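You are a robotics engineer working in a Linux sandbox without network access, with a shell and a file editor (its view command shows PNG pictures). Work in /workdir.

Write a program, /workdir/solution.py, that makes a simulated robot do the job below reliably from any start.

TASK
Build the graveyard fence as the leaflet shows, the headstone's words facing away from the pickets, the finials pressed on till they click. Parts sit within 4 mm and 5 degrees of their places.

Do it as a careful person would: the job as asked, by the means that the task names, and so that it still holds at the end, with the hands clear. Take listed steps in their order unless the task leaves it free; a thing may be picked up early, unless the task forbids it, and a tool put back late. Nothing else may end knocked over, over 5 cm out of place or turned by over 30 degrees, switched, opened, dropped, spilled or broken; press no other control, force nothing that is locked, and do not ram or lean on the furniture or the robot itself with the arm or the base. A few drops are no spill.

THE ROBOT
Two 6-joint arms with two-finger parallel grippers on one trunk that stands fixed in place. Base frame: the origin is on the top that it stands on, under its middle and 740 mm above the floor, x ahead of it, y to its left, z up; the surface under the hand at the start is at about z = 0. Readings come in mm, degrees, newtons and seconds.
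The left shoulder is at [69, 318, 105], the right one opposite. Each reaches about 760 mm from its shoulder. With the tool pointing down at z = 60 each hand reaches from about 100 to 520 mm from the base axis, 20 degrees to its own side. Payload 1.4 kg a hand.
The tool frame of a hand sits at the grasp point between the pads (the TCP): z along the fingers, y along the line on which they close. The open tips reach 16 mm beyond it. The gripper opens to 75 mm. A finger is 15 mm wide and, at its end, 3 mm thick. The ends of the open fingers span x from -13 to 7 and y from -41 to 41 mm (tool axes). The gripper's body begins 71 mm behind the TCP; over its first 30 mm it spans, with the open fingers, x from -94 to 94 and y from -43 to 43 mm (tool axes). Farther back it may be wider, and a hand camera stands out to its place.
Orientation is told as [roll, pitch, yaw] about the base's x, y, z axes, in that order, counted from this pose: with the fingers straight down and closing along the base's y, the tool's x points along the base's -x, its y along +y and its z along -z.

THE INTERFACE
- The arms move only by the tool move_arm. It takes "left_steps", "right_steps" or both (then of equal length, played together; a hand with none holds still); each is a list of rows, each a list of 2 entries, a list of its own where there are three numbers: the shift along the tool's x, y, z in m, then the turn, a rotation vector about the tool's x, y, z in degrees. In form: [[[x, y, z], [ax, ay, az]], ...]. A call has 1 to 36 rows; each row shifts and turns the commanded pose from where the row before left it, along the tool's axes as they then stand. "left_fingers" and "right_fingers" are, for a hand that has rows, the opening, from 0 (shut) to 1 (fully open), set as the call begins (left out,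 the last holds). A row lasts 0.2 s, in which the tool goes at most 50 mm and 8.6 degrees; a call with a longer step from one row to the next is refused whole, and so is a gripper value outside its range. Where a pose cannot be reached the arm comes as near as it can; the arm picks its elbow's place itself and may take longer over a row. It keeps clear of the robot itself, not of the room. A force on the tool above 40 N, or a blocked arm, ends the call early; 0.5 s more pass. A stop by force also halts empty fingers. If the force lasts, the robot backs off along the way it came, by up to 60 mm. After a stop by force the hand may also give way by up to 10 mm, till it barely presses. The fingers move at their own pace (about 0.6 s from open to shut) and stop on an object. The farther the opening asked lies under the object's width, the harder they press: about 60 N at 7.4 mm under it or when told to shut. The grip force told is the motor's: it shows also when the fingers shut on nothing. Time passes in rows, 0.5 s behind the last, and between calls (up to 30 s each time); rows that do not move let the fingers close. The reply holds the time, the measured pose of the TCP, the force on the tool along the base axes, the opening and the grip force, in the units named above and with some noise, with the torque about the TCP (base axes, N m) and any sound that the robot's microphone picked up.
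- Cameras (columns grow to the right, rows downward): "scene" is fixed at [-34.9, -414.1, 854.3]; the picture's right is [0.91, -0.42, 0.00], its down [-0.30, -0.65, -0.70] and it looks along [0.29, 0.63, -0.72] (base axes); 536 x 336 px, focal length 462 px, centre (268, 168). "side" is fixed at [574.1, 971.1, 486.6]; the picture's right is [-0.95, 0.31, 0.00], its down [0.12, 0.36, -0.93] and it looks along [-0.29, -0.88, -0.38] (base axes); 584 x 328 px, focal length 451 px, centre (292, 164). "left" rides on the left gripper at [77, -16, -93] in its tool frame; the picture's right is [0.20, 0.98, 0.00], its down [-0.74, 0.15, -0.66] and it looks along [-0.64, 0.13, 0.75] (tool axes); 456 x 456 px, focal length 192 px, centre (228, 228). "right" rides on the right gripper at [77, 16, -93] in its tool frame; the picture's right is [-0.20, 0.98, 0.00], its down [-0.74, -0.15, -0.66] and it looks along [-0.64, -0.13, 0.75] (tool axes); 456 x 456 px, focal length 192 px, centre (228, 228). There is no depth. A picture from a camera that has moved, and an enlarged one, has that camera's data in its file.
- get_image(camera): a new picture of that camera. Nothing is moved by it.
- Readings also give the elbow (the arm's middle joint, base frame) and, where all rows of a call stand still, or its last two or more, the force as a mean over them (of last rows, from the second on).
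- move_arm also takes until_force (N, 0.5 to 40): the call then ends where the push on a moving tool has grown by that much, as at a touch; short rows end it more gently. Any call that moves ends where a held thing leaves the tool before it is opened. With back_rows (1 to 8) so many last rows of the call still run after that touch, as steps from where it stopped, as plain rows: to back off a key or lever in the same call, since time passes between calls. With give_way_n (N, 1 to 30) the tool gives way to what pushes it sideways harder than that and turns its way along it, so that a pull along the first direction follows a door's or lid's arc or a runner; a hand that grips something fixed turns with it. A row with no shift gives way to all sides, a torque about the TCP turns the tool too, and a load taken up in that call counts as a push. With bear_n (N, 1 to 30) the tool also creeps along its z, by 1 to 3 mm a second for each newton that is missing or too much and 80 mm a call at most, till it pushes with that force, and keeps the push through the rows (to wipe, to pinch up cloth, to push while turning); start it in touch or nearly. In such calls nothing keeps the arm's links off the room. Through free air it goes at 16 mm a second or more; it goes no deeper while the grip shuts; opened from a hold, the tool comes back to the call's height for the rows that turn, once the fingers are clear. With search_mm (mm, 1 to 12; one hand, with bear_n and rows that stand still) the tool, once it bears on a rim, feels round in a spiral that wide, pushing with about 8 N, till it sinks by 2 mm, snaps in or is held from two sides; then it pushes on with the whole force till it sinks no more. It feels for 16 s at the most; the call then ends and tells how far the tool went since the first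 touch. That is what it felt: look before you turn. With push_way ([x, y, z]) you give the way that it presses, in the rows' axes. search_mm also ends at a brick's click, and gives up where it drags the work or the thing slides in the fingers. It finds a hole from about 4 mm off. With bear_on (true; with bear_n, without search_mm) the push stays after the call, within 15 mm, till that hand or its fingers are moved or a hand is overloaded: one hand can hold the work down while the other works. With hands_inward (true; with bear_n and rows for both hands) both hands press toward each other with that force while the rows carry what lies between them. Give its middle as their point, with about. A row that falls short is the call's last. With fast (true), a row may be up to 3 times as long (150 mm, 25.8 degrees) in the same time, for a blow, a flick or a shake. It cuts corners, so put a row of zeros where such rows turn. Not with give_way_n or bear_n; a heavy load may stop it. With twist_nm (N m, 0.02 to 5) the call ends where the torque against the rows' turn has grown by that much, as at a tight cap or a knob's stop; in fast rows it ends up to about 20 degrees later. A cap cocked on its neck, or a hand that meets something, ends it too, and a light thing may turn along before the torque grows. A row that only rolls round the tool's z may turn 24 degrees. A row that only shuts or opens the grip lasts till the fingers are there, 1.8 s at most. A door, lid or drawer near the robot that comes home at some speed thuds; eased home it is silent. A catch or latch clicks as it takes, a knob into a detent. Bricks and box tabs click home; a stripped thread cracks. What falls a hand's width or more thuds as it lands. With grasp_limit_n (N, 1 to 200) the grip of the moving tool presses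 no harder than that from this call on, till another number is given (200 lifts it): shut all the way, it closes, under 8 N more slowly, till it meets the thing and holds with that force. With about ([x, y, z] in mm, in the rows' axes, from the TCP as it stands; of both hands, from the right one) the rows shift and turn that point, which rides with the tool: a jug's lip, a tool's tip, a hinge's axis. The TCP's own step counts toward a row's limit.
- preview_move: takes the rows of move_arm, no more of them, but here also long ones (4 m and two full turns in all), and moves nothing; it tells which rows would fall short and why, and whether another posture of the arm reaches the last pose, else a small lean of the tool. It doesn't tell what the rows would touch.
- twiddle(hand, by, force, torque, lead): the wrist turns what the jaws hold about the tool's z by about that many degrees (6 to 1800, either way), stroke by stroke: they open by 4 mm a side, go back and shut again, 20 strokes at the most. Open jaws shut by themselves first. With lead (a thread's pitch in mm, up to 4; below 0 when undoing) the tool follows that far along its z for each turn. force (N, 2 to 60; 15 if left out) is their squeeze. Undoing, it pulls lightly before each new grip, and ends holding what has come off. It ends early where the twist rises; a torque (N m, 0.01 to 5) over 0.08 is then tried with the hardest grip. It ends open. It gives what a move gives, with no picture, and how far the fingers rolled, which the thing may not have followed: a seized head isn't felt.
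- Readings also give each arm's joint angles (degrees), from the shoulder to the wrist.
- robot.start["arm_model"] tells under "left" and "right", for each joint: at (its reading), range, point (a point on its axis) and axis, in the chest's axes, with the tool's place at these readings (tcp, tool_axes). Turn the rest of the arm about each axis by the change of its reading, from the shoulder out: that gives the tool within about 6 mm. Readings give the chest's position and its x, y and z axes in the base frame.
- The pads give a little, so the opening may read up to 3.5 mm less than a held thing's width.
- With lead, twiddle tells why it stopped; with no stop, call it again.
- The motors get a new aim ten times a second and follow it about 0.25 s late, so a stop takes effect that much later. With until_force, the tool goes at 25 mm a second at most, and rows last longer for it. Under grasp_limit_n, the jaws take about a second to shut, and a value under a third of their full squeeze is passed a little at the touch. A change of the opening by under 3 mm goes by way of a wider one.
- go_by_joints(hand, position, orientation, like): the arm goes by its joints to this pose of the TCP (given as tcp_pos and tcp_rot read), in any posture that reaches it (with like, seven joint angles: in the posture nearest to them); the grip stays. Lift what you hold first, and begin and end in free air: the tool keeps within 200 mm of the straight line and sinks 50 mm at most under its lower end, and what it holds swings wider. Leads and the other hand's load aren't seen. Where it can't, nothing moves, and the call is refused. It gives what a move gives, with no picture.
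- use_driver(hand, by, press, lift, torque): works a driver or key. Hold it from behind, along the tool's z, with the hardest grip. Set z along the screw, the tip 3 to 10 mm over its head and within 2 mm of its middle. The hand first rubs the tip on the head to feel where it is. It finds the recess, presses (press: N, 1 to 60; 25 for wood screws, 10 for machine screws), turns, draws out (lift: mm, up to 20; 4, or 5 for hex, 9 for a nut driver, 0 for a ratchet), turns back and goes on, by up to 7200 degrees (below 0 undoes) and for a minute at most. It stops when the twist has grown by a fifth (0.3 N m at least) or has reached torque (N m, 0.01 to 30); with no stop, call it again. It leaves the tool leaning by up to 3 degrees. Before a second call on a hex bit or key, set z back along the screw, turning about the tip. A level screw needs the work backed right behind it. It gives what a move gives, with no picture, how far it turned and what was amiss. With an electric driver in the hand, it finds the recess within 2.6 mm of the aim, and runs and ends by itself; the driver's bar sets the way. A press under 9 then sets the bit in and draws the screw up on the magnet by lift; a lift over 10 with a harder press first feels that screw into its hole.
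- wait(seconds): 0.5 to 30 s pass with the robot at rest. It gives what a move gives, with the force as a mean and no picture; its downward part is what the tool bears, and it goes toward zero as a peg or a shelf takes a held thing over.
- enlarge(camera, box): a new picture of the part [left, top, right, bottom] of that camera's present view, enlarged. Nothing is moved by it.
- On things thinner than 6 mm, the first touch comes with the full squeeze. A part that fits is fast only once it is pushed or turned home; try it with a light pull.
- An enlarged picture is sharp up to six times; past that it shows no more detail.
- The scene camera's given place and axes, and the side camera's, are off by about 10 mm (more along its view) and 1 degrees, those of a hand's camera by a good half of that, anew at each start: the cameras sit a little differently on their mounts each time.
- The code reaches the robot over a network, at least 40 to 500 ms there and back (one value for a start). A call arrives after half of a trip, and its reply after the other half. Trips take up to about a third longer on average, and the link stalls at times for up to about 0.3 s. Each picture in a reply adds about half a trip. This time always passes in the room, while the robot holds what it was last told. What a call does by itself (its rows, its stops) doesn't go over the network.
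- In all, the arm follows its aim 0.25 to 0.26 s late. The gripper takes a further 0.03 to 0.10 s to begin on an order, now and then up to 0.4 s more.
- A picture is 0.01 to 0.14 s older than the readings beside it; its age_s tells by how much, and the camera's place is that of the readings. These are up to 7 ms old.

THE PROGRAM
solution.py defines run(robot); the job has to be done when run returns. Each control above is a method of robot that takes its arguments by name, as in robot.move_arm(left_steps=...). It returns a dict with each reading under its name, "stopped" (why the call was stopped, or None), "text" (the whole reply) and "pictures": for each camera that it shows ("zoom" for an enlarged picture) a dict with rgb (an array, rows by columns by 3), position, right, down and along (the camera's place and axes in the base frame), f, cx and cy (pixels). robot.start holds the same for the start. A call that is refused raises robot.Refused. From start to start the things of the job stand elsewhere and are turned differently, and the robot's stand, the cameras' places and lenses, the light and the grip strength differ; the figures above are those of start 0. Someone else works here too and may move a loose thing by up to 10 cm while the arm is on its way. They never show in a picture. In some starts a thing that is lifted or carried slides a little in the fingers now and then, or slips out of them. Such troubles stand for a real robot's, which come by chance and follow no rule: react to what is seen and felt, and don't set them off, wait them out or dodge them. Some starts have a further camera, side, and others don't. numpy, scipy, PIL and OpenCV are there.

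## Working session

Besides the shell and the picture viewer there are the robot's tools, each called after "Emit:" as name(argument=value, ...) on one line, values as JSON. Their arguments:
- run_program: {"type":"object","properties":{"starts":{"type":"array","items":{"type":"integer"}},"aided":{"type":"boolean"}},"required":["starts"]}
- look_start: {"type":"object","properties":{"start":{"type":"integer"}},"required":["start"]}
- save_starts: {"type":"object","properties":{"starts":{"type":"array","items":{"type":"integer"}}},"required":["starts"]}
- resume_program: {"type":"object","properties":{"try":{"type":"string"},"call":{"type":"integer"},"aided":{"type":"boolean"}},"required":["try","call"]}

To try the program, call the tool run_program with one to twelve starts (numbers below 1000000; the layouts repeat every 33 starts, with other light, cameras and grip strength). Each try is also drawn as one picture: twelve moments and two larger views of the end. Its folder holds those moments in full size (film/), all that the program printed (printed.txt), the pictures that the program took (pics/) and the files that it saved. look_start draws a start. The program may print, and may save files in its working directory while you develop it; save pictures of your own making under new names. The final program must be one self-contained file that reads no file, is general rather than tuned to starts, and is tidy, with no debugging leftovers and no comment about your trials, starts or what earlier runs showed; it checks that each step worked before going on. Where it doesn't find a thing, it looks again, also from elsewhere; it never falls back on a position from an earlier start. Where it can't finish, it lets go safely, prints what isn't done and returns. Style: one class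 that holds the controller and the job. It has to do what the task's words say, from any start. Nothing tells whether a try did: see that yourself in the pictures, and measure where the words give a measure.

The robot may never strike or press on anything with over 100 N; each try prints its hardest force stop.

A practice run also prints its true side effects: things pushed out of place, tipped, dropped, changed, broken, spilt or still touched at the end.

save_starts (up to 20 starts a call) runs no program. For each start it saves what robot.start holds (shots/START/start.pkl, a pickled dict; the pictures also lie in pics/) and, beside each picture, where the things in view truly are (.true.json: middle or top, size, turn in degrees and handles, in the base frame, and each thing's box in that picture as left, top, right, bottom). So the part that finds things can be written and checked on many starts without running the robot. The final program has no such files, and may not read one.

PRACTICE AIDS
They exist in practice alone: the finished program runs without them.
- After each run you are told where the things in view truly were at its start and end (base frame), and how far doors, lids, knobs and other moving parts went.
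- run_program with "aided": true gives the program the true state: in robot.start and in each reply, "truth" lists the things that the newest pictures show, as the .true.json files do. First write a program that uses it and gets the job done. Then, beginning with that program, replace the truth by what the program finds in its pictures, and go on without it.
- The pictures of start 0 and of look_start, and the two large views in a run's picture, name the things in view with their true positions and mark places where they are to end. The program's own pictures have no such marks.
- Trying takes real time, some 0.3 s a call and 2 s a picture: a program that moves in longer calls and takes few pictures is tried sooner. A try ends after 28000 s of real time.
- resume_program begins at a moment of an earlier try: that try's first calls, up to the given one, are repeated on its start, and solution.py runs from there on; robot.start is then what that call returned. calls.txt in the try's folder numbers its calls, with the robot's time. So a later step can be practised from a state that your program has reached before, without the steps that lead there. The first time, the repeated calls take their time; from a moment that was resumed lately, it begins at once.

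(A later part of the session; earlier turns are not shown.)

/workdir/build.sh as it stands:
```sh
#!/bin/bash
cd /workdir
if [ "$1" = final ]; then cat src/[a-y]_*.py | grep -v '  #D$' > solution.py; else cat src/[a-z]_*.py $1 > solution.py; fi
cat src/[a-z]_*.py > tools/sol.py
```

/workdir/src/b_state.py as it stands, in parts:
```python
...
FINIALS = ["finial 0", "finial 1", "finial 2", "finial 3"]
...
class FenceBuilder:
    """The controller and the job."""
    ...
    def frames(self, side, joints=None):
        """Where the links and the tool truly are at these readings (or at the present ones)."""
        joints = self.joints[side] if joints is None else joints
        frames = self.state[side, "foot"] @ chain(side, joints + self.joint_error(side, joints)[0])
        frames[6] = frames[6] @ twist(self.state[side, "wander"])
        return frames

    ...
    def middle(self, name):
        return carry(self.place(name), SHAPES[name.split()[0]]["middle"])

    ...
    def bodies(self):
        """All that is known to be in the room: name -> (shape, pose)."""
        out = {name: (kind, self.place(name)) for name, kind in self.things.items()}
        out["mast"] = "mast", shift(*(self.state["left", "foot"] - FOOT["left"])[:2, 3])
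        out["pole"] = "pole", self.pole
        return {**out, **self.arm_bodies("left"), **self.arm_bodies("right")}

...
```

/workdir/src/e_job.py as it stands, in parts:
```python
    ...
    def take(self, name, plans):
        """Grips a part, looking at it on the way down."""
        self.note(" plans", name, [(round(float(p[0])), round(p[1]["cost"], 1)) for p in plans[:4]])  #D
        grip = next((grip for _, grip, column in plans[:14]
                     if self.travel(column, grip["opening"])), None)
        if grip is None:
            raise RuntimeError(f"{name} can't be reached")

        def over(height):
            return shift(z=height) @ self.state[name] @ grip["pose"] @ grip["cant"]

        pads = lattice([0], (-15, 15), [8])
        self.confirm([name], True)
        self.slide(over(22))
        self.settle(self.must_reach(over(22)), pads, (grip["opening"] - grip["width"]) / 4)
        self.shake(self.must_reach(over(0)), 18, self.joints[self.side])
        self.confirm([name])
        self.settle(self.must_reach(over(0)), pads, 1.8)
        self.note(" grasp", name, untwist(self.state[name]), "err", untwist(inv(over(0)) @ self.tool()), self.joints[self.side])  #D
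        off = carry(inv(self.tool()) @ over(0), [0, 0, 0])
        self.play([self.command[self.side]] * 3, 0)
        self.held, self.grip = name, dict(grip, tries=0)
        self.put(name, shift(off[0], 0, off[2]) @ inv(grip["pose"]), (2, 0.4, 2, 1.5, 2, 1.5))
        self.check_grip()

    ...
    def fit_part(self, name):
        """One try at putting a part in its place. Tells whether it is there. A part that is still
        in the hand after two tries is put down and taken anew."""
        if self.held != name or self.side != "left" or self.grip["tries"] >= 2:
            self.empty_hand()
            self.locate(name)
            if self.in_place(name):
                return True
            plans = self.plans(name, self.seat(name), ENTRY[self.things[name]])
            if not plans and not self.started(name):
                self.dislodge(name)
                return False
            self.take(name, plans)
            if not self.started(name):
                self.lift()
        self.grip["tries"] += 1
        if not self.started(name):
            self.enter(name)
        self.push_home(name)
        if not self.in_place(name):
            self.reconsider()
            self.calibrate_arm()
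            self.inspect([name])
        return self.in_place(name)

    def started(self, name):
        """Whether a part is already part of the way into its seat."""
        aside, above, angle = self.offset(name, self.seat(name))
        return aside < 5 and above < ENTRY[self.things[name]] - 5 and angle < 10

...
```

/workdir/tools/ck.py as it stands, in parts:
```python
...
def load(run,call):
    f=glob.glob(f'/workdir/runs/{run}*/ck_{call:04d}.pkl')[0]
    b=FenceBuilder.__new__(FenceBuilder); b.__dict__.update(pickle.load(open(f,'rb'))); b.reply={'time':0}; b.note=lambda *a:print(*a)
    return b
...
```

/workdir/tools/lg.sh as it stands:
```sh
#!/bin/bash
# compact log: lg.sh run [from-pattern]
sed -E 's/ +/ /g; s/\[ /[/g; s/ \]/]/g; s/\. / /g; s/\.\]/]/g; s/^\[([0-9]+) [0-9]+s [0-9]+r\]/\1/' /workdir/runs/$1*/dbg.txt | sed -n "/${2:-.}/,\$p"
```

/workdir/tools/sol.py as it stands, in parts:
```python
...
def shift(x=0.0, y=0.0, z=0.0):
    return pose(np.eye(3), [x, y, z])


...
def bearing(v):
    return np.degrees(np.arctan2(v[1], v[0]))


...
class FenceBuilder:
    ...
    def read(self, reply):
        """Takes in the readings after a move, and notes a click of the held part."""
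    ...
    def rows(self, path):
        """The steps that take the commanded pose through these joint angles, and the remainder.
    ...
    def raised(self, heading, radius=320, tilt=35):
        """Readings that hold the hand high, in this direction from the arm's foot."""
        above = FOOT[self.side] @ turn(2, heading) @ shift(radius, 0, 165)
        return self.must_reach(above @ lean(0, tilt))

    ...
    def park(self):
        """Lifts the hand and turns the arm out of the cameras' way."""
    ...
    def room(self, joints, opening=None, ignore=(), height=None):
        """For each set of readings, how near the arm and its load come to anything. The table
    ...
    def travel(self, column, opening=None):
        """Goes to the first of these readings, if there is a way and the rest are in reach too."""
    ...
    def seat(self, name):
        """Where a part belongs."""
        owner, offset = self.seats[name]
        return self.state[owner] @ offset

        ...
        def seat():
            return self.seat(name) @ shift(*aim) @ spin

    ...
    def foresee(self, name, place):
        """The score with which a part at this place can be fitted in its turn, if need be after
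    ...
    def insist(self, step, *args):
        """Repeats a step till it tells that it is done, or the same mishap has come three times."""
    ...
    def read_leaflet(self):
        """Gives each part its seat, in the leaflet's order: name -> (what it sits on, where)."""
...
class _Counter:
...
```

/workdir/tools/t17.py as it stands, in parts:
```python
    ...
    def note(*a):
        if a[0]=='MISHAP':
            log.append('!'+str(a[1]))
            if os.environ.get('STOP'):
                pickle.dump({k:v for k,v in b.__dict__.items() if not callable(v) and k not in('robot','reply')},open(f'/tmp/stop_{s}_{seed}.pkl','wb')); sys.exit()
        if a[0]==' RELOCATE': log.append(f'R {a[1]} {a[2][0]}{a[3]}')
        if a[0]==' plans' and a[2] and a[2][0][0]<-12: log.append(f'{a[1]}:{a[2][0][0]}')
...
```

View /workdir/v/overlay.png

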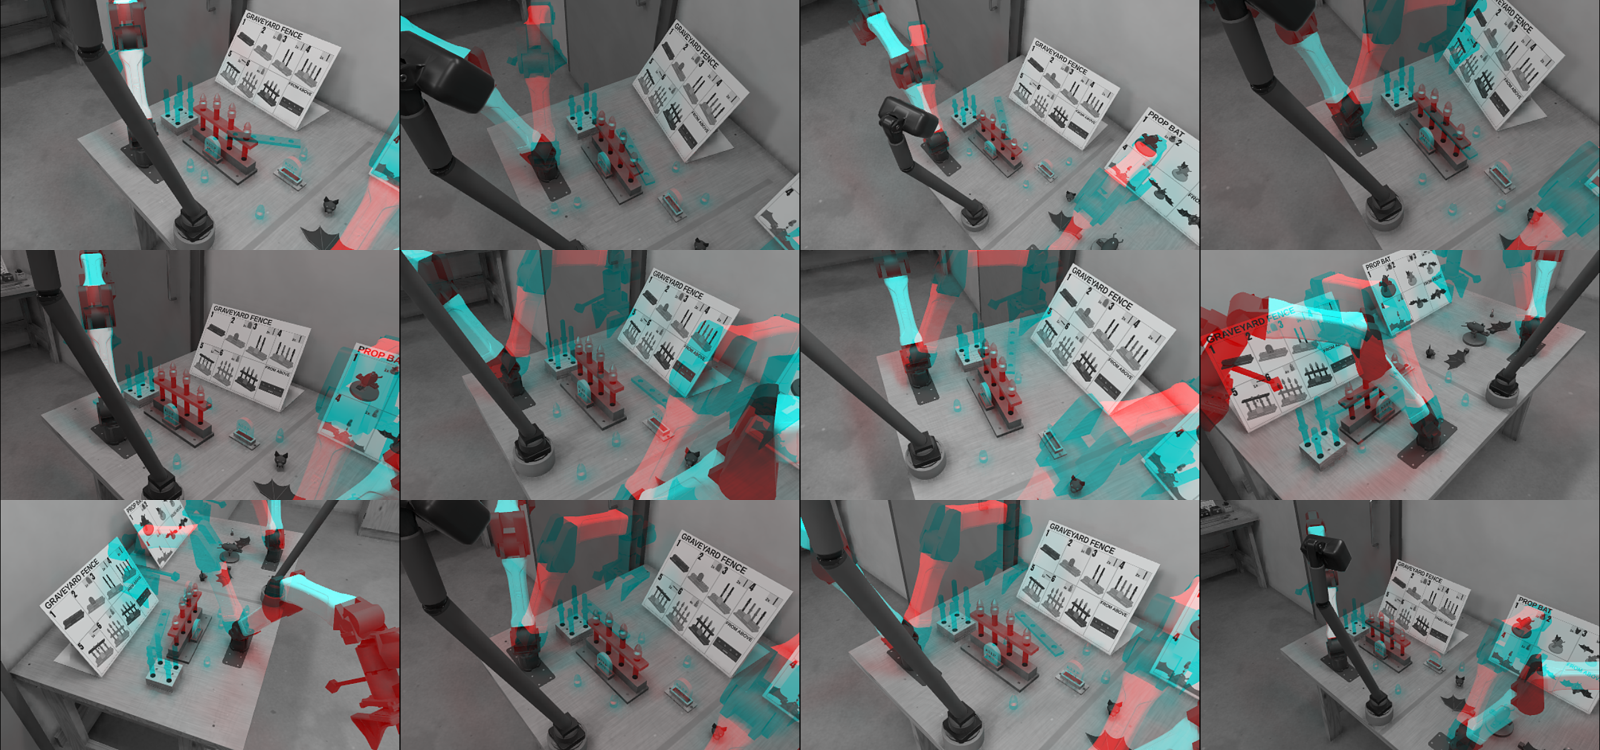

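View /workdir/runs/055_start705/film.png

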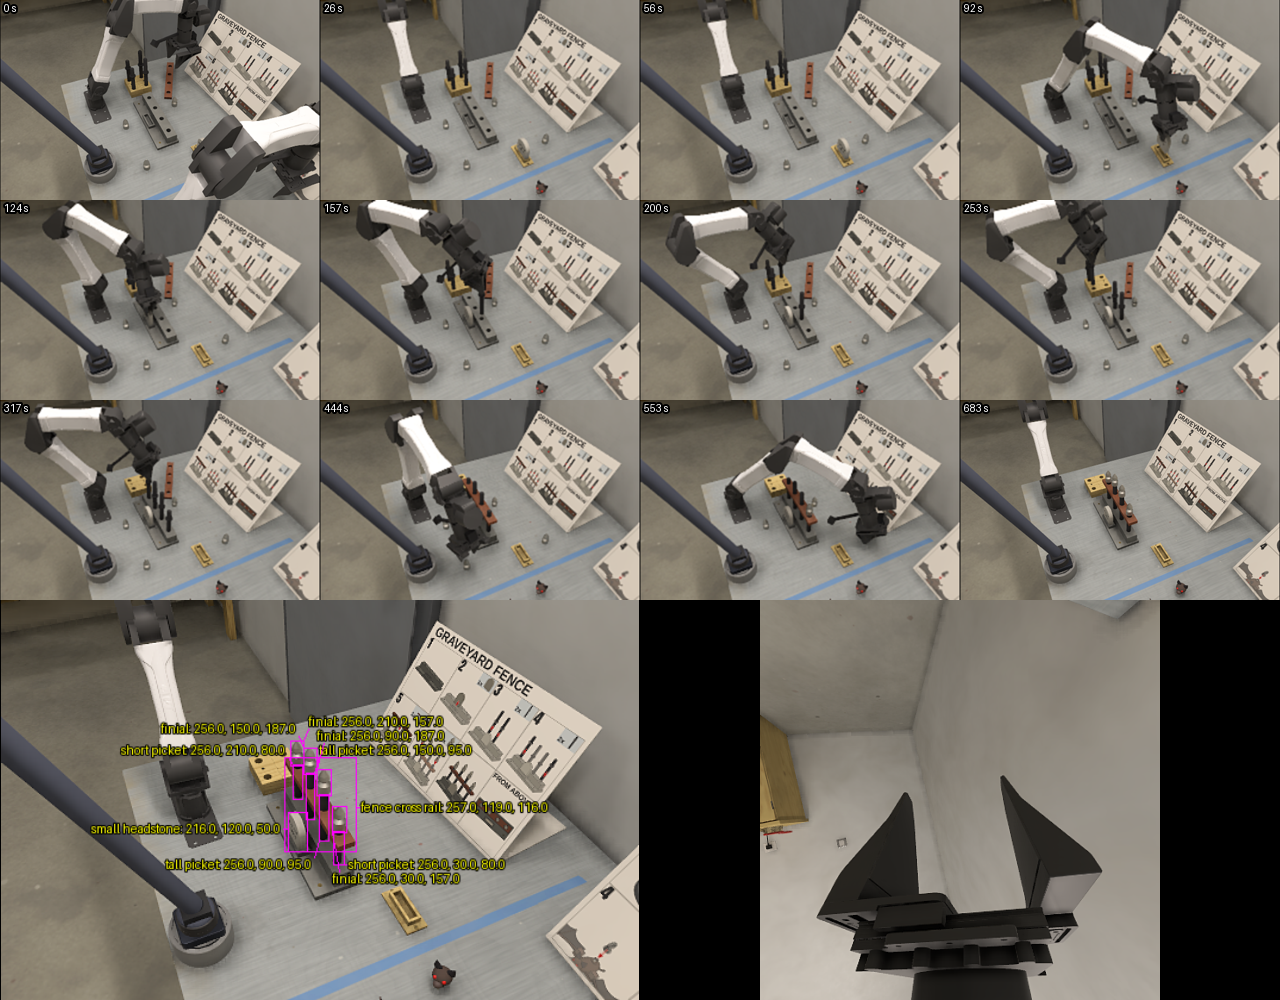

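Emit:
run_program(starts=[727,728,730,731,733,734,736,737,739,741,742])

```text
start 727: the program ran to its end; ended at 637 s after 458 calls; force stops 0; side effects: none; picture: runs/056_start727/film.png
truly, at the start (base frame, mm): short picket middle [222.0, 453.0, 74.0], turned -90.0 degrees; tall picket middle [278.0, 453.0, 89.0], turned -90.0 degrees; tall picket middle [278.0, 397.0, 89.0], turned -90.0 degrees; short picket middle [222.0, 397.0, 74.0], turned -90.0 degrees; fence cross rail middle [400.0, 384.0, 6.0], turned -78.0 degrees; small headstone middle [330.0, 15.0, 44.0], turned -90.0 degrees; finial middle [209.0, 31.0, 24.0], turned 125.0 degrees; finial middle [84.0, 150.0, 24.0], turned -74.0 degrees; finial middle [147.0, 6.0, 24.0], turned 159.0 degrees; finial middle [344.0, 182.0, 24.0], turned 67.0 degrees; bat body middle [257.0, -335.0, 42.0], turned -180.0 degrees; bat leaflet middle [614.0, -335.0, 133.0], turned -90.0 degrees; bat head middle [312.0, -123.0, 25.0], turned -150.0 degrees; right bat wing middle [234.0, -176.0, 8.0], turned 180.0 degrees
truly, at the end (base frame, mm): short picket middle [256.0, 310.0, 80.0], turned -152.0 degrees; tall picket middle [256.0, 250.0, 95.0], turned -135.0 degrees; tall picket middle [256.0, 190.0, 95.0], turned -146.0 degrees; short picket middle [256.0, 130.0, 80.0], turned -151.0 degrees; fence cross rail middle [257.0, 221.0, 116.0], turned -90.0 degrees; small headstone middle [216.0, 220.0, 50.0], turned -90.0 degrees; finial middle [256.0, 310.0, 157.0], turned -158.0 degrees; finial middle [256.0, 190.0, 187.0], turned -13.0 degrees; finial middle [256.0, 131.0, 157.0], turned -161.0 degrees; finial middle [256.0, 250.0, 187.0], turned 146.0 degrees
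The fence is built.

start 728: the program ran to its end; ended at 705 s after 492 calls; force stops 0; side effects: none; picture: runs/056_start728/film.png
truly, at the start (base frame, mm): short picket middle [222.0, 353.0, 74.0], turned -90.0 degrees; tall picket middle [278.0, 353.0, 89.0], turned -90.0 degrees; tall picket middle [275.0, 293.0, 89.0], turned -81.0 degrees; short picket middle [222.0, 297.0, 74.0], turned -90.0 degrees; fence cross rail middle [377.0, 102.0, 6.0], turned -114.0 degrees; small headstone middle [330.0, -85.0, 44.0], turned -90.0 degrees; finial middle [410.0, -132.0, 24.0], turned -86.0 degrees; finial middle [159.0, 52.0, 24.0], turned -94.0 degrees; finial middle [150.0, 1.0, 24.0], turned -59.0 degrees; finial middle [419.0, -43.0, 24.0], turned 101.0 degrees; bat head middle [312.0, -223.0, 25.0], turned -150.0 degrees; fence leaflet middle [581.0, 237.0, 133.0], turned -96.0 degrees; right bat wing middle [234.0, -277.0, 8.0], turned 180.0 degrees; bat body middle [257.0, -435.0, 42.0], turned 180.0 degrees; bat leaflet middle [614.0, -435.0, 133.0], turned -90.0 degrees
truly, at the end (base frame, mm): short picket middle [256.0, 210.0, 80.0], turned -164.0 degrees; tall picket middle [256.0, 150.0, 95.0], turned -132.0 degrees; tall picket middle [256.0, 90.0, 95.0], turned -142.0 degrees; short picket middle [256.0, 30.0, 80.0], turned -166.0 degrees; fence cross rail middle [256.0, 119.0, 116.0], turned -90.0 degrees; small headstone middle [216.0, 120.0, 50.0], turned -90.0 degrees; finial middle [256.0, 210.0, 157.0], turned -60.0 degrees; finial middle [256.0, 150.0, 187.0], turned -83.0 degrees; finial middle [256.0, 30.0, 157.0], turned -43.0 degrees; finial middle [256.0, 90.0, 187.0], turned 101.0 degrees;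 bat body middle [257.0, -435.0, 42.0], turned 180.0 degrees; bat leaflet middle [614.0, -435.0, 133.0], turned -90.0 degrees
Setback: finial 2 is not held well
The fence is built.

start 730: the program ran to its end; ended at 638 s after 432 calls; force stops 0; side effects: none; picture: runs/056_start730/film.png
truly, at the start (base frame, mm): short picket middle [222.0, 453.0, 74.0], turned -90.0 degrees; tall picket middle [278.0, 453.0, 89.0], turned -90.0 degrees; tall picket middle [278.0, 397.0, 89.0], turned -90.0 degrees; short picket middle [222.0, 397.0, 74.0], turned -90.0 degrees; fence cross rail middle [365.0, 181.0, 6.0], turned 58.0 degrees; small headstone middle [330.0, 15.0, 44.0], turned -90.0 degrees; finial middle [136.0, 192.0, 24.0], turned -111.0 degrees; finial middle [384.0, -18.0, 24.0], turned -141.0 degrees; finial middle [143.0, 115.0, 24.0], turned -146.0 degrees; finial middle [113.0, 67.0, 24.0], turned -24.0 degrees; bat body middle [257.0, -335.0, 42.0], turned -180.0 degrees; bat leaflet middle [614.0, -335.0, 133.0], turned -90.0 degrees; bat head middle [312.0, -123.0, 25.0], turned -150.0 degrees; right bat wing middle [234.0, -176.0, 8.0], turned 180.0 degrees
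truly, at the end (base frame, mm): short picket middle [256.0, 310.0, 80.0], turned -153.0 degrees; tall picket middle [256.0, 250.0, 95.0], turned -122.0 degrees; tall picket middle [256.0, 190.0, 95.0], turned -137.0 degrees; short picket middle [256.0, 130.0, 80.0], turned 176.0 degrees; fence cross rail middle [256.0, 219.0, 116.0], turned -90.0 degrees; small headstone middle [216.0, 220.0, 50.0], turned -89.0 degrees; finial middle [256.0, 310.0, 157.0], turned -89.0 degrees; finial middle [256.0, 130.0, 157.0], turned -157.0 degrees; finial middle [256.0, 250.0, 187.0], turned -147.0 degrees; finial middle [256.0, 190.0, 187.0], turned -22.0 degrees
The fence is built.

start 731: the program ran to its end; ended at 698 s after 470 calls; force stops 0; side effects: none; picture: runs/056_start731/film.png
truly, at the start (base frame, mm): short picket middle [222.0, 453.0, 74.0], turned -90.0 degrees; tall picket middle [278.0, 453.0, 89.0], turned -90.0 degrees; tall picket middle [278.0, 397.0, 89.0], turned -90.0 degrees; short picket middle [222.0, 397.0, 74.0], turned -90.0 degrees; fence cross rail middle [398.0, 358.0, 6.0], turned 96.0 degrees; small headstone middle [330.0, 15.0, 44.0], turned -90.0 degrees; finial middle [541.0, 64.0, 24.0], turned 0.0 degrees; finial middle [132.0, 43.0, 24.0], turned 30.0 degrees; finial middle [321.0, 260.0, 24.0], turned 99.0 degrees; finial middle [130.0, 187.0, 24.0], turned -141.0 degrees; bat body middle [257.0, -335.0, 42.0], turned -180.0 degrees; bat leaflet middle [614.0, -335.0, 133.0], turned -90.0 degrees; bat head middle [312.0, -123.0, 25.0], turned -150.0 degrees; right bat wing middle [234.0, -176.0, 8.0], turned 180.0 degrees
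truly, at the end (base frame, mm): short picket middle [256.0, 310.0, 80.0], turned -151.0 degrees; tall picket middle [256.0, 250.0, 95.0], turned -118.0 degrees; tall picket middle [256.0, 190.0, 95.0], turned -152.0 degrees; short picket middle [256.0, 130.0, 80.0], turned -179.0 degrees; fence cross rail middle [257.0, 219.0, 116.0], turned -90.0 degrees; small headstone middle [216.0, 220.0, 50.0], turned -90.0 degrees; finial middle [256.0, 250.0, 187.0], turned -33.0 degrees; finial middle [256.0, 130.0, 157.0], turned 59.0 degrees; finial middle [256.0, 310.0, 157.0], turned -169.0 degrees; finial middle [256.0, 190.0, 187.0], turned -141.0 degrees
The fence is built.

start 733: the program ran to its end; ended at 737 s after 594 calls; force stops 0; side effects: none; picture: runs/056_start733/film.png
truly, at the start (base frame, mm): short picket middle [222.0, 353.0, 74.0], turned -90.0 degrees; tall picket middle [278.0, 353.0, 89.0], turned -90.0 degrees; tall picket middle [278.0, 297.0, 89.0], turned -81.0 degrees; short picket middle [222.0, 297.0, 74.0], turned -90.0 degrees; fence cross rail middle [376.0, 172.0, 6.0], turned 75.0 degrees; small headstone middle [330.0, -85.0, 44.0], turned -90.0 degrees; finial middle [221.0, -54.0, 24.0], turned -69.0 degrees; finial middle [36.0, 95.0, 24.0], turned -156.0 degrees; finial middle [75.0, -33.0, 24.0], turned 91.0 degrees; finial middle [85.0, 97.0, 24.0], turned 166.0 degrees; bat head middle [312.0, -223.0, 25.0], turned -150.0 degrees; right bat wing middle [234.0, -277.0, 8.0], turned 180.0 degrees; bat body middle [257.0, -435.0, 42.0], turned 180.0 degrees; bat leaflet middle [614.0, -435.0, 133.0], turned -90.0 degrees; fence leaflet middle [623.0, 83.0, 133.0], turned -90.0 degrees
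truly, at the end (base frame, mm): short picket middle [256.0, 210.0, 80.0], turned -163.0 degrees; tall picket middle [256.0, 150.0, 95.0], turned -135.0 degrees; tall picket middle [256.0, 90.0, 95.0], turned -123.0 degrees; short picket middle [256.0, 30.0, 80.0], turned -148.0 degrees; fence cross rail middle [256.0, 120.0, 116.0], turned 90.0 degrees; small headstone middle [216.0, 120.0, 50.0], turned -90.0 degrees; finial middle [256.0, 210.0, 157.0], turned -20.0 degrees; finial middle [256.0, 150.0, 187.0], turned -138.0 degrees; finial middle [75.0, -33.0, 24.0], turned 91.0 degrees; finial middle [256.0, 90.0, 187.0], turned -100.0 degrees
Setback: finial 0 can't be reached
Setback: finial 0 can't be reached
Setback: finial 0 can't be reached
Not done: finial 0

start 734: the program ran to its end; ended at 629 s after 440 calls; force stops 0; side effects: none; picture: runs/056_start734/film.png
truly, at the start (base frame, mm): short picket middle [222.0, 453.0, 74.0], turned -90.0 degrees; tall picket middle [278.0, 453.0, 89.0], turned -90.0 degrees; tall picket middle [278.0, 397.0, 89.0], turned -90.0 degrees; short picket middle [222.0, 397.0, 74.0], turned -90.0 degrees; fence cross rail middle [367.0, 234.0, 6.0], turned 92.0 degrees; small headstone middle [330.0, 15.0, 44.0], turned -90.0 degrees; finial middle [44.0, 97.0, 24.0], turned 178.0 degrees; finial middle [105.0, -29.0, 24.0], turned -118.0 degrees; finial middle [137.0, 186.0, 24.0], turned 108.0 degrees; finial middle [205.0, -35.0, 24.0], turned -41.0 degrees; bat body middle [257.0, -335.0, 42.0], turned -180.0 degrees; bat leaflet middle [614.0, -335.0, 133.0], turned -90.0 degrees; bat head middle [312.0, -123.0, 25.0], turned -150.0 degrees; right bat wing middle [234.0,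 -176.0, 8.0], turned 180.0 degrees
truly, at the end (base frame, mm): short picket middle [256.0, 310.0, 80.0], turned -135.0 degrees; tall picket middle [256.0, 250.0, 95.0], turned -152.0 degrees; tall picket middle [256.0, 190.0, 95.0], turned -134.0 degrees; short picket middle [256.0, 130.0, 80.0], turned 178.0 degrees; fence cross rail middle [257.0, 220.0, 116.0], turned 90.0 degrees; small headstone middle [216.0, 220.0, 50.0], turned -90.0 degrees; finial middle [256.0, 250.0, 187.0], turned -141.0 degrees; finial middle [256.0, 310.0, 157.0], turned -28.0 degrees; finial middle [256.0, 190.0, 187.0], turned -175.0 degrees; finial middle [256.0, 130.0, 157.0], turned -16.0 degrees
The fence is built.

start 736: the program ran to its end; ended at 673 s after 446 calls; force stops 0; side effects: none; picture: runs/056_start736/film.png
truly, at the start (base frame, mm): short picket middle [222.0, 353.0, 74.0], turned -90.0 degrees; tall picket middle [278.0, 353.0, 89.0], turned -90.0 degrees; tall picket middle [278.0, 297.0, 89.0], turned -82.0 degrees; short picket middle [222.0, 297.0, 74.0], turned -90.0 degrees; fence cross rail middle [329.0, 146.0, 6.0], turned -87.0 degrees; small headstone middle [330.0, -85.0, 44.0], turned -90.0 degrees; finial middle [400.0, 114.0, 24.0], turned -16.0 degrees; finial middle [87.0, -103.0, 24.0], turned -38.0 degrees; finial middle [134.0, 209.0, 24.0], turned 99.0 degrees; finial middle [419.0, -64.0, 24.0], turned 73.0 degrees; bat head middle [312.0, -223.0, 25.0], turned -150.0 degrees; right bat wing middle [234.0, -277.0, 8.0], turned 180.0 degrees; bat body middle [257.0, -435.0, 42.0], turned 180.0 degrees; bat leaflet middle [614.0, -435.0, 133.0], turned -90.0 degrees; fence leaflet middle [599.0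, 42.0, 133.0], turned -93.0 degrees
truly, at the end (base frame, mm): short picket middle [256.0, 210.0, 80.0], turned -163.0 degrees; tall picket middle [256.0, 150.0, 95.0], turned -150.0 degrees; tall picket middle [256.0, 90.0, 95.0], turned -145.0 degrees; short picket middle [256.0, 30.0, 80.0], turned -165.0 degrees; fence cross rail middle [257.0, 119.0, 116.0], turned -90.0 degrees; small headstone middle [216.0, 120.0, 50.0], turned -89.0 degrees; finial middle [256.0, 90.0, 187.0], turned 3.0 degrees; finial middle [256.0, 30.0, 157.0], turned 8.0 degrees; finial middle [256.0, 210.0, 157.0], turned 50.0 degrees; finial middle [256.0, 150.0, 187.0], turned 69.0 degrees; bat body middle [257.0, -435.0, 42.0], turned 180.0 degrees
The fence is built.

start 737: the program ran to its end; ended at 634 s after 431 calls; force stops 0; side effects: none; picture: runs/056_start737/film.png
truly, at the start (base frame, mm): short picket middle [222.0, 353.0, 74.0], turned -90.0 degrees; tall picket middle [278.0, 353.0, 89.0], turned -90.0 degrees; tall picket middle [278.0, 297.0, 89.0], turned -81.0 degrees; short picket middle [222.0, 297.0, 74.0], turned -90.0 degrees; fence cross rail middle [398.0, 77.0, 6.0], turned 88.0 degrees; small headstone middle [330.0, -85.0, 44.0], turned -90.0 degrees; finial middle [102.0, 82.0, 24.0], turned 153.0 degrees; finial middle [145.0, 149.0, 24.0], turned -49.0 degrees; finial middle [189.0, -85.0, 24.0], turned 129.0 degrees; finial middle [240.0, -125.0, 24.0], turned 25.0 degrees; bat head middle [312.0, -223.0, 25.0], turned -150.0 degrees; right bat wing middle [234.0, -277.0, 8.0], turned 180.0 degrees; bat body middle [257.0, -435.0, 42.0], turned 180.0 degrees; bat leaflet middle [614.0, -435.0, 133.0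], turned -90.0 degrees; fence leaflet middle [583.0, 40.0, 133.0], turned -82.0 degrees
truly, at the end (base frame, mm): short picket middle [256.0, 210.0, 80.0], turned -105.0 degrees; tall picket middle [256.0, 150.0, 95.0], turned -153.0 degrees; tall picket middle [256.0, 90.0, 95.0], turned -144.0 degrees; short picket middle [256.0, 30.0, 80.0], turned -162.0 degrees; fence cross rail middle [256.0, 119.0, 116.0], turned 89.0 degrees; small headstone middle [216.0, 120.0, 50.0], turned -90.0 degrees; finial middle [256.0, 90.0, 187.0], turned 142.0 degrees; finial middle [256.0, 150.0, 187.0], turned -62.0 degrees; finial middle [256.0, 30.0, 157.0], turned 159.0 degrees; finial middle [256.0, 210.0, 157.0], turned 70.0 degrees
The fence is built.

start 739: the program ran to its end; ended at 758 s after 450 calls; force stops 0; side effects: none; picture: runs/056_start739/film.png
truly, at the start (base frame, mm): short picket middle [222.0, 353.0, 74.0], turned -90.0 degrees; tall picket middle [278.0, 353.0, 89.0], turned -90.0 degrees; tall picket middle [278.0, 297.0, 89.0], turned -81.0 degrees; short picket middle [222.0, 297.0, 74.0], turned -90.0 degrees; fence cross rail middle [362.0, 266.0, 6.0], turned -91.0 degrees; small headstone middle [330.0, -85.0, 44.0], turned -90.0 degrees; finial middle [180.0, 250.0, 24.0], turned -43.0 degrees; finial middle [62.0, 52.0, 24.0], turned -112.0 degrees; finial middle [352.0, 97.0, 24.0], turned 25.0 degrees; finial middle [162.0, -99.0, 24.0], turned 68.0 degrees; bat head middle [312.0, -223.0, 25.0], turned -150.0 degrees; bat body middle [257.0, -435.0, 42.0], turned 180.0 degrees; bat leaflet middle [614.0, -435.0, 133.0], turned -90.0 degrees; fence leaflet middle [576.0, 26.0, 133.0], turned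 -104.0 degrees
truly, at the end (base frame, mm): short picket middle [256.0, 210.0, 80.0], turned -165.0 degrees; tall picket middle [256.0, 150.0, 95.0], turned -146.0 degrees; tall picket middle [256.0, 90.0, 95.0], turned -138.0 degrees; short picket middle [256.0, 30.0, 80.0], turned -163.0 degrees; fence cross rail middle [256.0, 119.0, 116.0], turned -91.0 degrees; small headstone middle [216.0, 120.0, 50.0], turned -90.0 degrees; finial middle [256.0, 90.0, 187.0], turned -21.0 degrees; finial middle [256.0, 210.0, 157.0], turned 6.0 degrees; finial middle [256.0, 150.0, 187.0], turned 86.0 degrees; finial middle [256.0, 30.0, 157.0], turned 97.0 degrees; bat body middle [257.0, -435.0, 42.0], turned 180.0 degrees
The fence is built.

start 741: the program ran to its end; ended at 651 s after 458 calls; force stops 0; side effects: none; picture: runs/056_start741/film.png
truly, at the start (base frame, mm): short picket middle [222.0, 403.0, 74.0], turned -90.0 degrees; tall picket middle [278.0, 403.0, 89.0], turned -90.0 degrees; tall picket middle [278.0, 347.0, 89.0], turned -90.0 degrees; short picket middle [222.0, 347.0, 74.0], turned -90.0 degrees; fence cross rail middle [365.0, 260.0, 6.0], turned -99.0 degrees; small headstone middle [330.0, -35.0, 44.0], turned -90.0 degrees; finial middle [87.0, -13.0, 24.0], turned 166.0 degrees; finial middle [139.0, 13.0, 24.0], turned 175.0 degrees; finial middle [121.0, 161.0, 24.0], turned -153.0 degrees; finial middle [409.0, 79.0, 24.0], turned -104.0 degrees; bat head middle [312.0, -173.0, 25.0], turned -150.0 degrees; bat body middle [257.0, -385.0, 42.0], turned -180.0 degrees; right bat wing middle [234.0, -226.0, 8.0], turned 180.0 degrees; bat leaflet middle [614.0, -385.0, 133.0], turned -90.0 degrees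; fence leaflet middle [569.0, 104.0, 133.0], turned -96.0 degrees
truly, at the end (base frame, mm): short picket middle [256.0, 260.0, 80.0], turned -123.0 degrees; tall picket middle [256.0, 200.0, 95.0], turned -136.0 degrees; tall picket middle [256.0, 140.0, 95.0], turned -149.0 degrees; short picket middle [256.0, 80.0, 80.0], turned -177.0 degrees; fence cross rail middle [256.0, 169.0, 116.0], turned -90.0 degrees; small headstone middle [216.0, 170.0, 50.0], turned -90.0 degrees; finial middle [256.0, 260.0, 157.0], turned 164.0 degrees; finial middle [256.0, 80.0, 157.0], turned -169.0 degrees; finial middle [256.0, 140.0, 187.0], turned -178.0 degrees; finial middle [256.0, 200.0, 187.0], turned -77.0 degrees; bat body middle [257.0, -385.0, 42.0], turned -180.0 degrees
The fence is built.

start 742: the program ran to its end; ended at 696 s after 482 calls; force stops 0; side effects: none; picture: runs/056_start742/film.png
truly, at the start (base frame, mm): short picket middle [222.0, 453.0, 74.0], turned -90.0 degrees; tall picket middle [278.0, 453.0, 89.0], turned -90.0 degrees; tall picket middle [278.0, 397.0, 89.0], turned -90.0 degrees; short picket middle [222.0, 397.0, 74.0], turned -90.0 degrees; fence cross rail middle [407.0, 14.0, 6.0], turned 94.0 degrees; small headstone middle [330.0, 15.0, 44.0], turned -90.0 degrees; finial middle [380.0, 291.0, 24.0], turned -138.0 degrees; finial middle [174.0, 287.0, 24.0], turned 128.0 degrees; finial middle [146.0, 146.0, 24.0], turned 59.0 degrees; finial middle [221.0, 45.0, 24.0], turned 86.0 degrees; bat body middle [257.0, -335.0, 42.0], turned -180.0 degrees; bat head middle [312.0, -123.0, 25.0], turned -150.0 degrees; bat leaflet middle [614.0, -335.0, 133.0], turned -90.0 degrees; right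 bat wing middle [234.0, -176.0, 8.0], turned 180.0 degrees
truly, at the end (base frame, mm): short picket middle [256.0, 310.0, 80.0], turned -149.0 degrees; tall picket middle [256.0, 250.0, 95.0], turned -150.0 degrees; tall picket middle [256.0, 190.0, 95.0], turned -138.0 degrees; short picket middle [256.0, 130.0, 80.0], turned -178.0 degrees; fence cross rail middle [257.0, 219.0, 116.0], turned 90.0 degrees; small headstone middle [216.0, 220.0, 50.0], turned -90.0 degrees; finial middle [256.0, 250.0, 187.0], turned -98.0 degrees; finial middle [256.0, 190.0, 187.0], turned 79.0 degrees; finial middle [256.0, 310.0, 157.0], turned 169.0 degrees; finial middle [256.0, 130.0, 157.0], turned 128.0 degrees
The fence is built.
```

```bash
cd /workdir; awk '{print $4}' runs/056_start733/calls.txt | uniq -c | awk '$1>3' | head -20; sed -n '/def route/,$p' src/d_move.py; for d in runs/*_start*; do s=${d##*start}; if [ $((s%33)) = 7 ]; then echo $d $(ls $d/ck_* 2>/dev/null | wc -l) $(wc -l < $d/calls.txt) $(head -c 150 $d/printed.txt | tr '\n' '|'); fi; done
```

```text
      5 enlarge
      8 enlarge
      4 move_arm
      4 move_arm
      4 move_arm
      4 move_arm
      4 move_arm
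      4 move_arm
     14 preview_move
     14 preview_move
     14 preview_move
      4 move_arm
      4 move_arm
      4 move_arm
     14 preview_move
     14 preview_move
     14 preview_move
     14 preview_move
     14 preview_move
     14 preview_move
    def route(self, goal, opening=None):
        """Waypoints from here to these readings that keep clear of everything, or None. Where an
        end is tight, the room asked for grows with the distance from it; each new try asks less."""
        ends = np.array([self.joints[self.side], goal])
        tight, most, growth = self.room(ends, opening) - 1.5, TRAVEL_ROOM, 1.0

        def spare(path):
            needed = (tight.clip(max=most) + growth * effort(path[:, None] - ends)).min(1)
            return self.room(path, opening) - needed.clip(max=TRAVEL_ROOM)

        def free(start, end):
            return spare(np.linspace(start, end, int(effort(end - start) / 1.5) + 3)).min() >= 0

        if free(*ends):
            return [goal]
        here, there = self.frames(self.side, ends)[6]
        line = here @ twist(np.linspace(0, untwist(inv(here) @ there), 5))
        lifted = (self.reach(shift(*step) @ tool, 24) for tool in line
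                  for step in lattice(span(25, 25), span(25, 25), (30, 70, 110)))
        lifted = [joints for joints in lifted if joints is not None]
        for spread, most, growth in ((10, 18, 1.0), (20, 12, 0.5), (35, 8, 0.2), (20, 3, 0.12)):
            shares = self.random.uniform(-0.3, 1.3, (80, 1)).clip(0, 1)
            nodes = ends[0] + shares * (ends[1] - ends[0]) + self.random.normal(0, spread, (80, 6))
            nodes = np.vstack([nodes.clip(LOWEST + 4, HIGHEST - 4), *lifted])
            way = shortest_way(np.r_[ends, nodes[spare(nodes) > 10 * growth]], free)
            if way:
                return way
        return None

    def allowed(self, path):
        """Whether the robot itself would follow these joint angles."""
        try:
            reply = self.robot.preview_move(**self.rows(np.clip(path, LOWEST, HIGHEST))[0])
        except self.robot.Refused:
            return False
        if "fall short" in reply["text"]: self.note("  preview", len(path), reply["text"][27:170])  #D
        return "fall short" not in reply["text"]

    def travel(self, column, opening=None):
        """Goes to the first of these readings, if there is a way and the rest are in reach too."""
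        waypoints = self.route(column[0], opening)
        self.note("  travel", column[0], waypoints and len(waypoints))  #D
        if waypoints is None:
            return False
        path = np.vstack([self.command[self.side], *waypoints, *column[1:]])
        pace = effort(np.diff(path, axis=0)).sum() / (34 - len(path)) + 1e-6
        if not self.allowed(np.concatenate([np.linspace(a, b, int(effort(b - a) / pace) + 2)[1:]
                                            for a, b in zip(path, path[1:])])):
            return False
        self.glide(waypoints, opening=opening)
        return True

    def approaches(self, name, place, grip, rise, opening):
        """The ways straight down to a part at this place, held by this grip, best first. Each has
        a score, the part's turn about its own axis, and the readings from top to bottom. Less is
        asked once the part is in the hand."""
        found, scene = [], self.eye("scene")[:3, 3]
        slacks, least = ((2, 6, 12, 22), 0) if self.held else ((0, 2, 10, 18), 2)
        spins = turn(2, np.arange(0, 360, SYMMETRY[self.things[name]]))
        tools, tips = place @ spins @ grip, lattice([0], (-opening / 2, opening / 2), [15.5])
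        usable = (tools[:, 2, 2] < 0.1) & (carry(tools, tips)[..., 2].min(1) > 0)
        for spin, tool in zip(spins[usable], tools[usable]):
            column = []
            for share, slack in zip((0, 0.35, 0.7, 1), slacks):
                joints = self.reach(shift(z=share * rise) @ tool, slack)
                if joints is None:
                    break
                column.insert(0, joints)
            else:
                spare = np.minimum(joints - LOWEST, HIGHEST - joints)
                reached = self.frames(self.side, np.array(column))[6]
                leans = np.linalg.norm(untwist(inv(tool) @ reached)[:, 3:], axis=1)
                cost = ((25 - spare).clip(0).sum() / 6 + leans[0] / 3 + leans[1:] @ leans[1:] / 4
                        + abs(joints[4] - 90) / 20 + abs(joints[5]) / 60
                        - 3 * unit(scene - tool[:3, 3]) @ tool[:3, 2])
                found.append((cost, spin, column))
        if not found:
            return []
        joints = np.concatenate([column for _, _, column in found])
        rooms = self.room(joints, opening, (name, "strip"), 4).reshape(len(found), -1).min(1)
        found = [(min(room, 14) + min(room - 7, 0) - cost, spin, column)
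                 for room, (cost, spin, column) in zip(rooms, found) if room > least]
        return best_first(found)

runs/017_start106 7 240 Setback: tall 0 is not held well|Setback: tall 0 was not found|Setback: tall 0 was not found|Setback: no hand can get at tall 0|Setback: no hand can g
runs/020_start106 1 45
runs/022_start205 10 437 The fence is built.|
runs/033_start436 10 476 The fence is built.|
runs/036_start601 0 485 The fence is built.|
runs/047_start667 0 486 Setback: rail is not where it was|Setback: finial 2 is not where it was|The fence is built.|
runs/056_start733 0 594 Setback: finial 0 can't be reached|Setback: finial 0 can't be reached|Setback: finial 0 can't be reached|Not done: finial 0|
```

View /workdir/runs/056_start733/pics/000_scene.png

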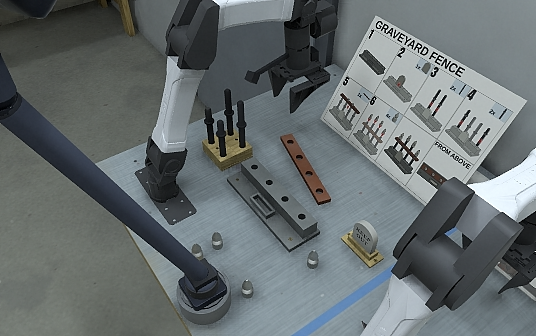

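```bash
cd /workdir && cat > /tmp/exp.py <<'EOF'
def run(robot):
    b = FenceBuilder(robot); b.insist(b.survey); b.read_leaflet(); b.checkpoint("")
    name = min(FINIALS, key=lambda n: np.linalg.norm(b.middle(n)[:2] - [75, -33]))
    P = b.note
    P("PROBE", name, b.middle(name), "mast", b.bodies()["mast"][1][:2, 3], "pole", b.pole[:2, 3], "base", b.state["base"][:2, 3], "foresee", b.foresee(name, b.state[name]))
    kept = dict(b.state)
    for other in list(b.seats)[:6]: b.state[other] = b.seat(other)
    plans = b.plans(name, b.seat(name), 14)
    pole = b.pole; b.pole = shift(-2000); old = b.plans(name, b.seat(name), 14); b.pole = pole
    P("PROBE plans", len(plans), len(old), [round(p[0]) for p in plans[:14]], [round(p[0]) for p in old[:14]])
    b.state = kept
    b.travel([b.raised(-60)], 46)
    for k, (score, grip, column) in enumerate(plans[:60]):
        path = np.vstack([np.linspace(b.command["left"], column[0], 12)[1:], *column[1:]])
        text = robot.preview_move(**b.rows(path)[0])["text"]
        tool = b.frames("left", column[-1])[6]
        P("PLAN", k, round(score, 1), "head", round(bearing(-tool[:, 0])), "tilt", round(np.degrees(np.arccos(-tool[2, 2]))), b.room(np.array(column), grip["opening"], (name, "strip"), 4).round(), text[:(330 if k < 2 else 75)].replace("\n", " "))
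EOF
./build.sh /tmp/exp.py
```

```text
(no output)
```

Emit:
run_program(starts=[733])

```text
start 733: the program ran to its end; ended at 73 s after 91 calls; force stops 0; side effects: none; picture: runs/057_start733/film.png
truly, at the start (base frame, mm): short picket middle [222.0, 353.0, 74.0], turned -90.0 degrees; tall picket middle [278.0, 353.0, 89.0], turned -90.0 degrees; tall picket middle [278.0, 297.0, 89.0], turned -81.0 degrees; short picket middle [222.0, 297.0, 74.0], turned -90.0 degrees; fence cross rail middle [376.0, 172.0, 6.0], turned 75.0 degrees; small headstone middle [330.0, -85.0, 44.0], turned -90.0 degrees; finial middle [221.0, -54.0, 24.0], turned -69.0 degrees; finial middle [36.0, 95.0, 24.0], turned -156.0 degrees; finial middle [75.0, -33.0, 24.0], turned 91.0 degrees; finial middle [85.0, 97.0, 24.0], turned 166.0 degrees; bat head middle [312.0, -223.0, 25.0], turned -150.0 degrees; right bat wing middle [234.0, -277.0, 8.0], turned 180.0 degrees; bat body middle [257.0, -435.0, 42.0], turned 180.0 degrees; bat leaflet middle [614.0, -435.0, 133.0], turned -90.0 degrees; fence leaflet middle [623.0, 83.0, 133.0], turned -90.0 degrees
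truly, at the end (base frame, mm): short picket middle [222.0, 353.0, 74.0], turned -90.0 degrees; tall picket middle [278.0, 353.0, 89.0], turned -90.0 degrees; tall picket middle [278.0, 297.0, 89.0], turned -81.0 degrees; short picket middle [222.0, 297.0, 74.0], turned -90.0 degrees; fence cross rail middle [376.0, 172.0, 6.0], turned 75.0 degrees; small headstone middle [330.0, -85.0, 44.0], turned -90.0 degrees; finial middle [221.0, -54.0, 24.0], turned -69.0 degrees; finial middle [36.0, 95.0, 24.0], turned -156.0 degrees; finial middle [75.0, -33.0, 24.0], turned 91.0 degrees; finial middle [85.0, 97.0, 24.0], turned 166.0 degrees; bat head middle [312.0, -223.0, 25.0], turned -150.0 degrees; right bat wing middle [234.0, -277.0, 8.0], turned 180.0 degrees; fence leaflet middle [623.0, 83.0, 133.0], turned -90.0 degrees
```

```bash
cd /workdir && tools/lg.sh 057 | grep -E 'PROBE|PLAN' | cut -c1-400; ls runs/057*/ck*
```

```text
32 PROBE finial 0 [55.5 -43.9 24] mast [-38.3 -16.5] pole [-20.6 -8.2] base [235.3 111.4] foresee 15.119077838310002
32 PROBE plans 56 56 [15, 15, 13, 13, 12, 12, 12, 12, 11, 11, 11, 11, 11, 10] [15, 15, 13, 13, 12, 12, 12, 12, 11, 11, 11, 11, 11, 10]
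35 PLAN 0 15.1 head -107 tilt 22 [28 24 22 17] every row is in reach
35 PLAN 1 14.7 head -122 tilt 22 [28 24 21 16] left hand would fall short: row 14 (row 14: the arm would meet the robot's body; short by 13.0 mm and 0.0 degrees; no clear posture reaches the last pose from here; it does with the tool turned by [6.0, 13.0, -4.0] degrees about the base axes)
35 PLAN 2 13.4 head -122 tilt 34 [28 22 16 12] left hand would fall short: row 13, 14 (row 13: the arm would meet the robo
35 PLAN 3 12.9 head -107 tilt 26 [23 19 14 10] left hand would fall short: row 14 (row 14: the arm would meet the robot's 
35 PLAN 4 12.3 head -92 tilt 22 [24 20 15 11] left hand would fall short: row 14 (row 14: the arm would meet the robot's 
35 PLAN 5 12.3 head -122 tilt 26 [26 19 14 10] left hand would fall short: row 13, 14 (row 13: the arm would meet the robo
35 PLAN 6 11.7 head -122 tilt 45 [24 21 16 11] left hand would fall short: row 12, 13 (row 12: the arm would meet the robo
35 PLAN 7 11.7 head -122 tilt 45 [30 25 21 16] left hand would fall short: row 12, 13 (row 12: the arm would meet the robo
35 PLAN 8 10.8 head -77 tilt 13 [27 23 19 14] every row is in reach
35 PLAN 9 10.8 head -92 tilt 13 [27 23 19 14] every row is in reach
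35 PLAN 10 10.7 head -62 tilt 13 [29 26 21 17] every row is in reach
35 PLAN 11 10.6 head -137 tilt 45 [25 21 18 11] every row is in reach
35 PLAN 12 10.5 head -122 tilt 34 [24 18 12 7] left hand would fall short: row 13, 14 (row 13: the arm would meet the robo
35 PLAN 13 10.4 head -62 tilt 22 [23 18 13 9] left hand would fall short: row 14 (row 14: the arm would meet the robot's 
35 PLAN 14 10.0 head -107 tilt 13 [28 24 21 17] every row is in reach
35 PLAN 15 9.6 head -107 tilt 18 [22 18 14 9] left hand would fall short: row 14 (row 14: the arm would meet the robot's 
35 PLAN 16 9.3 head -137 tilt 45 [30 26 18 12] every row is in reach
35 PLAN 17 8.6 head 178 tilt 34 [36 33 21 12] every row is in reach
35 PLAN 18 8.6 head -167 tilt 34 [30 24 18 7] every row is in reach
35 PLAN 19 7.6 head -107 tilt 26 [19 13 9 4] left hand would fall short: row 14 (row 14: the arm would meet the robot's 
35 PLAN 20 7.1 head -122 tilt 18 [24 16 12 7] left hand would fall short: row 13, 14 (row 13: the arm would meet the robo
35 PLAN 21 7.1 head -122 tilt 26 [23 15 9 4] left hand would fall short: row 13, 14 (row 13: the arm would meet the robo
35 PLAN 22 5.9 head 178 tilt 34 [38 33 21 12] every row is in reach
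35 PLAN 23 5.8 head -167 tilt 34 [32 27 19 7] every row is in reach
35 PLAN 24 5.8 head 13 tilt 18 [26 21 14 10] every row is in reach
35 PLAN 25 5.7 head -107 tilt 10 [22 18 14 9] left hand would fall short: row 14 (row 14: the arm would meet the robot's 
35 PLAN 26 5.4 head 13 tilt 10 [32 23 18 11] every row is in reach
35 PLAN 27 4.0 head -77 tilt 10 [20 16 12 7] left hand would fall short: row 14 (row 14: the arm would meet the robot's 
35 PLAN 28 4.0 head -107 tilt 18 [19 13 9 4] left hand would fall short: row 14 (row 14: the arm would meet the robot's 
35 PLAN 29 3.9 head -137 tilt 34 [29 24 15 5] left hand would fall short: row 14 (row 14: the arm would meet the robot's 
35 PLAN 30 3.5 head 13 tilt 13 [35 31 27 18] every row is in reach
35 PLAN 31 3.4 head -92 tilt 10 [20 16 11 7] left hand would fall short: row 14 (row 14: the arm would meet the robot's 
35 PLAN 32 3.1 head -62 tilt 18 [18 14 10 5] left hand would fall short: row 14 (row 14: the arm would meet the robot's 
35 PLAN 33 3.1 head 13 tilt 21 [25 20 16 11] every row is in reach
35 PLAN 34 3.0 head -77 tilt 25 [29 25 20 6] every row is in reach
35 PLAN 35 3.0 head -47 tilt 25 [23 15 10 6] every row is in reach
35 PLAN 36 3.0 head -62 tilt 25 [27 24 19 6] every row is in reach
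35 PLAN 37 3.0 head 13 tilt 18 [26 21 14 10] every row is in reach
35 PLAN 38 2.7 head -92 tilt 25 [28 24 23 6] every row is in reach
35 PLAN 39 2.6 head -92 tilt 26 [16 12 7 3] left hand would fall short: row 13, 14 (row 13: the arm would meet the robo
35 PLAN 40 2.6 head 13 tilt 10 [33 23 18 11] every row is in reach
35 PLAN 41 2.1 head 13 tilt 10 [31 28 28 18] every row is in reach
35 PLAN 42 2.1 head -62 tilt 10 [21 18 10 5] every row is in reach
35 PLAN 43 1.6 head -2 tilt 10 [33 30 25 14] every row is in reach
35 PLAN 44 1.1 head -137 tilt 34 [25 20 11 2] left hand would fall short: row 14 (row 14: the arm would meet the robot's 
35 PLAN 45 0.7 head -77 tilt 10 [25 21 20 16] every row is in reach
35 PLAN 46 0.3 head -107 tilt 10 [18 13 8 4] left hand would fall short: row 14 (row 14: the arm would meet the robot's 
35 PLAN 47 0.0 head 28 tilt 10 [27 24 23 18] every row is in reach
35 PLAN 48 -0.2 head -122 tilt 18 [20 13 7 2] left hand would fall short: row 13, 14 (row 13: the arm would meet the robo
35 PLAN 49 -0.4 head -137 tilt 26 [25 19 9 2] left hand would fall short: row 14 (row 14: the arm would meet the robot's 
35 PLAN 50 -0.4 head 13 tilt 26 [20 14 9 5] every row is in reach
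35 PLAN 51 -2.0 head -77 tilt 10 [18 12 7 3] left hand would fall short: row 14 (row 14: the arm would meet the robot's 
35 PLAN 52 -3.7 head -152 tilt 45 [26 23 15 2] every row is in reach
35 PLAN 53 -6.5 head -152 tilt 45 [26 26 15 2] every row is in reach
35 PLAN 54 -7.0 head -2 tilt 25 [20 17 14 6] every row is in reach
35 PLAN 55 -19.5 head 13 tilt 25 [25 21 19 6] every row is in reach
runs/057_start733/ck_0032.pkl
```

```bash
cd /workdir && cat > /tmp/e5.py <<'EOF'
def sub(f,a,b):
    s=open(f).read(); assert s.count(a)==1,(f,a,s.count(a)); open(f,'w').write(s.replace(a,b))
E='/workdir/src/e_job.py'
sub(E,'plans[:14]','plans[:60]')
sub(E,'''        if grip is None:
            raise RuntimeError(f"{name} can't be reached")
''','''        if grip is None:
            self.misses.update([(name, "reach"), (name, self.side)])
            raise RuntimeError(f"{name} can't be reached")
        self.misses[name, "reach"] = 0
''')
sub(E,'if not plans and not self.started(name):','if (not plans or self.misses[name, "reach"] >= 2) and not self.started(name):')
EOF
tools/py /tmp/e5.py && cat > /tmp/exp.py <<'EOF'
def run(robot):
    b = FenceBuilder.__new__(FenceBuilder); b.__dict__.update(pickle.load(open("/workdir/runs/057_start733/ck_0032.pkl", "rb")))
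    b.robot, b.reply = _Counter(robot), robot.start; _N[1] = 32
    spot, travel = b.middle("finial 0"), b.travel
    def barred(column, opening=None):
        if b.side == "left" and np.linalg.norm(b.frames("left", column[-1])[6][:3, 3] - spot) < 30: return False
        return travel(column, opening)
    b.travel = barred
    b.note("RESULT", b.insist(b.fit_part, "short 0"), b.seats["finial 0"][0])
    if b.seats["finial 0"][0] != "short 0": b.insist(b.fit_part, "short 1")
    b.note("RESULT", b.insist(b.fit_part, "finial 0")); b.park()
EOF
./build.sh /tmp/exp.py
```

```text
(no output)
```

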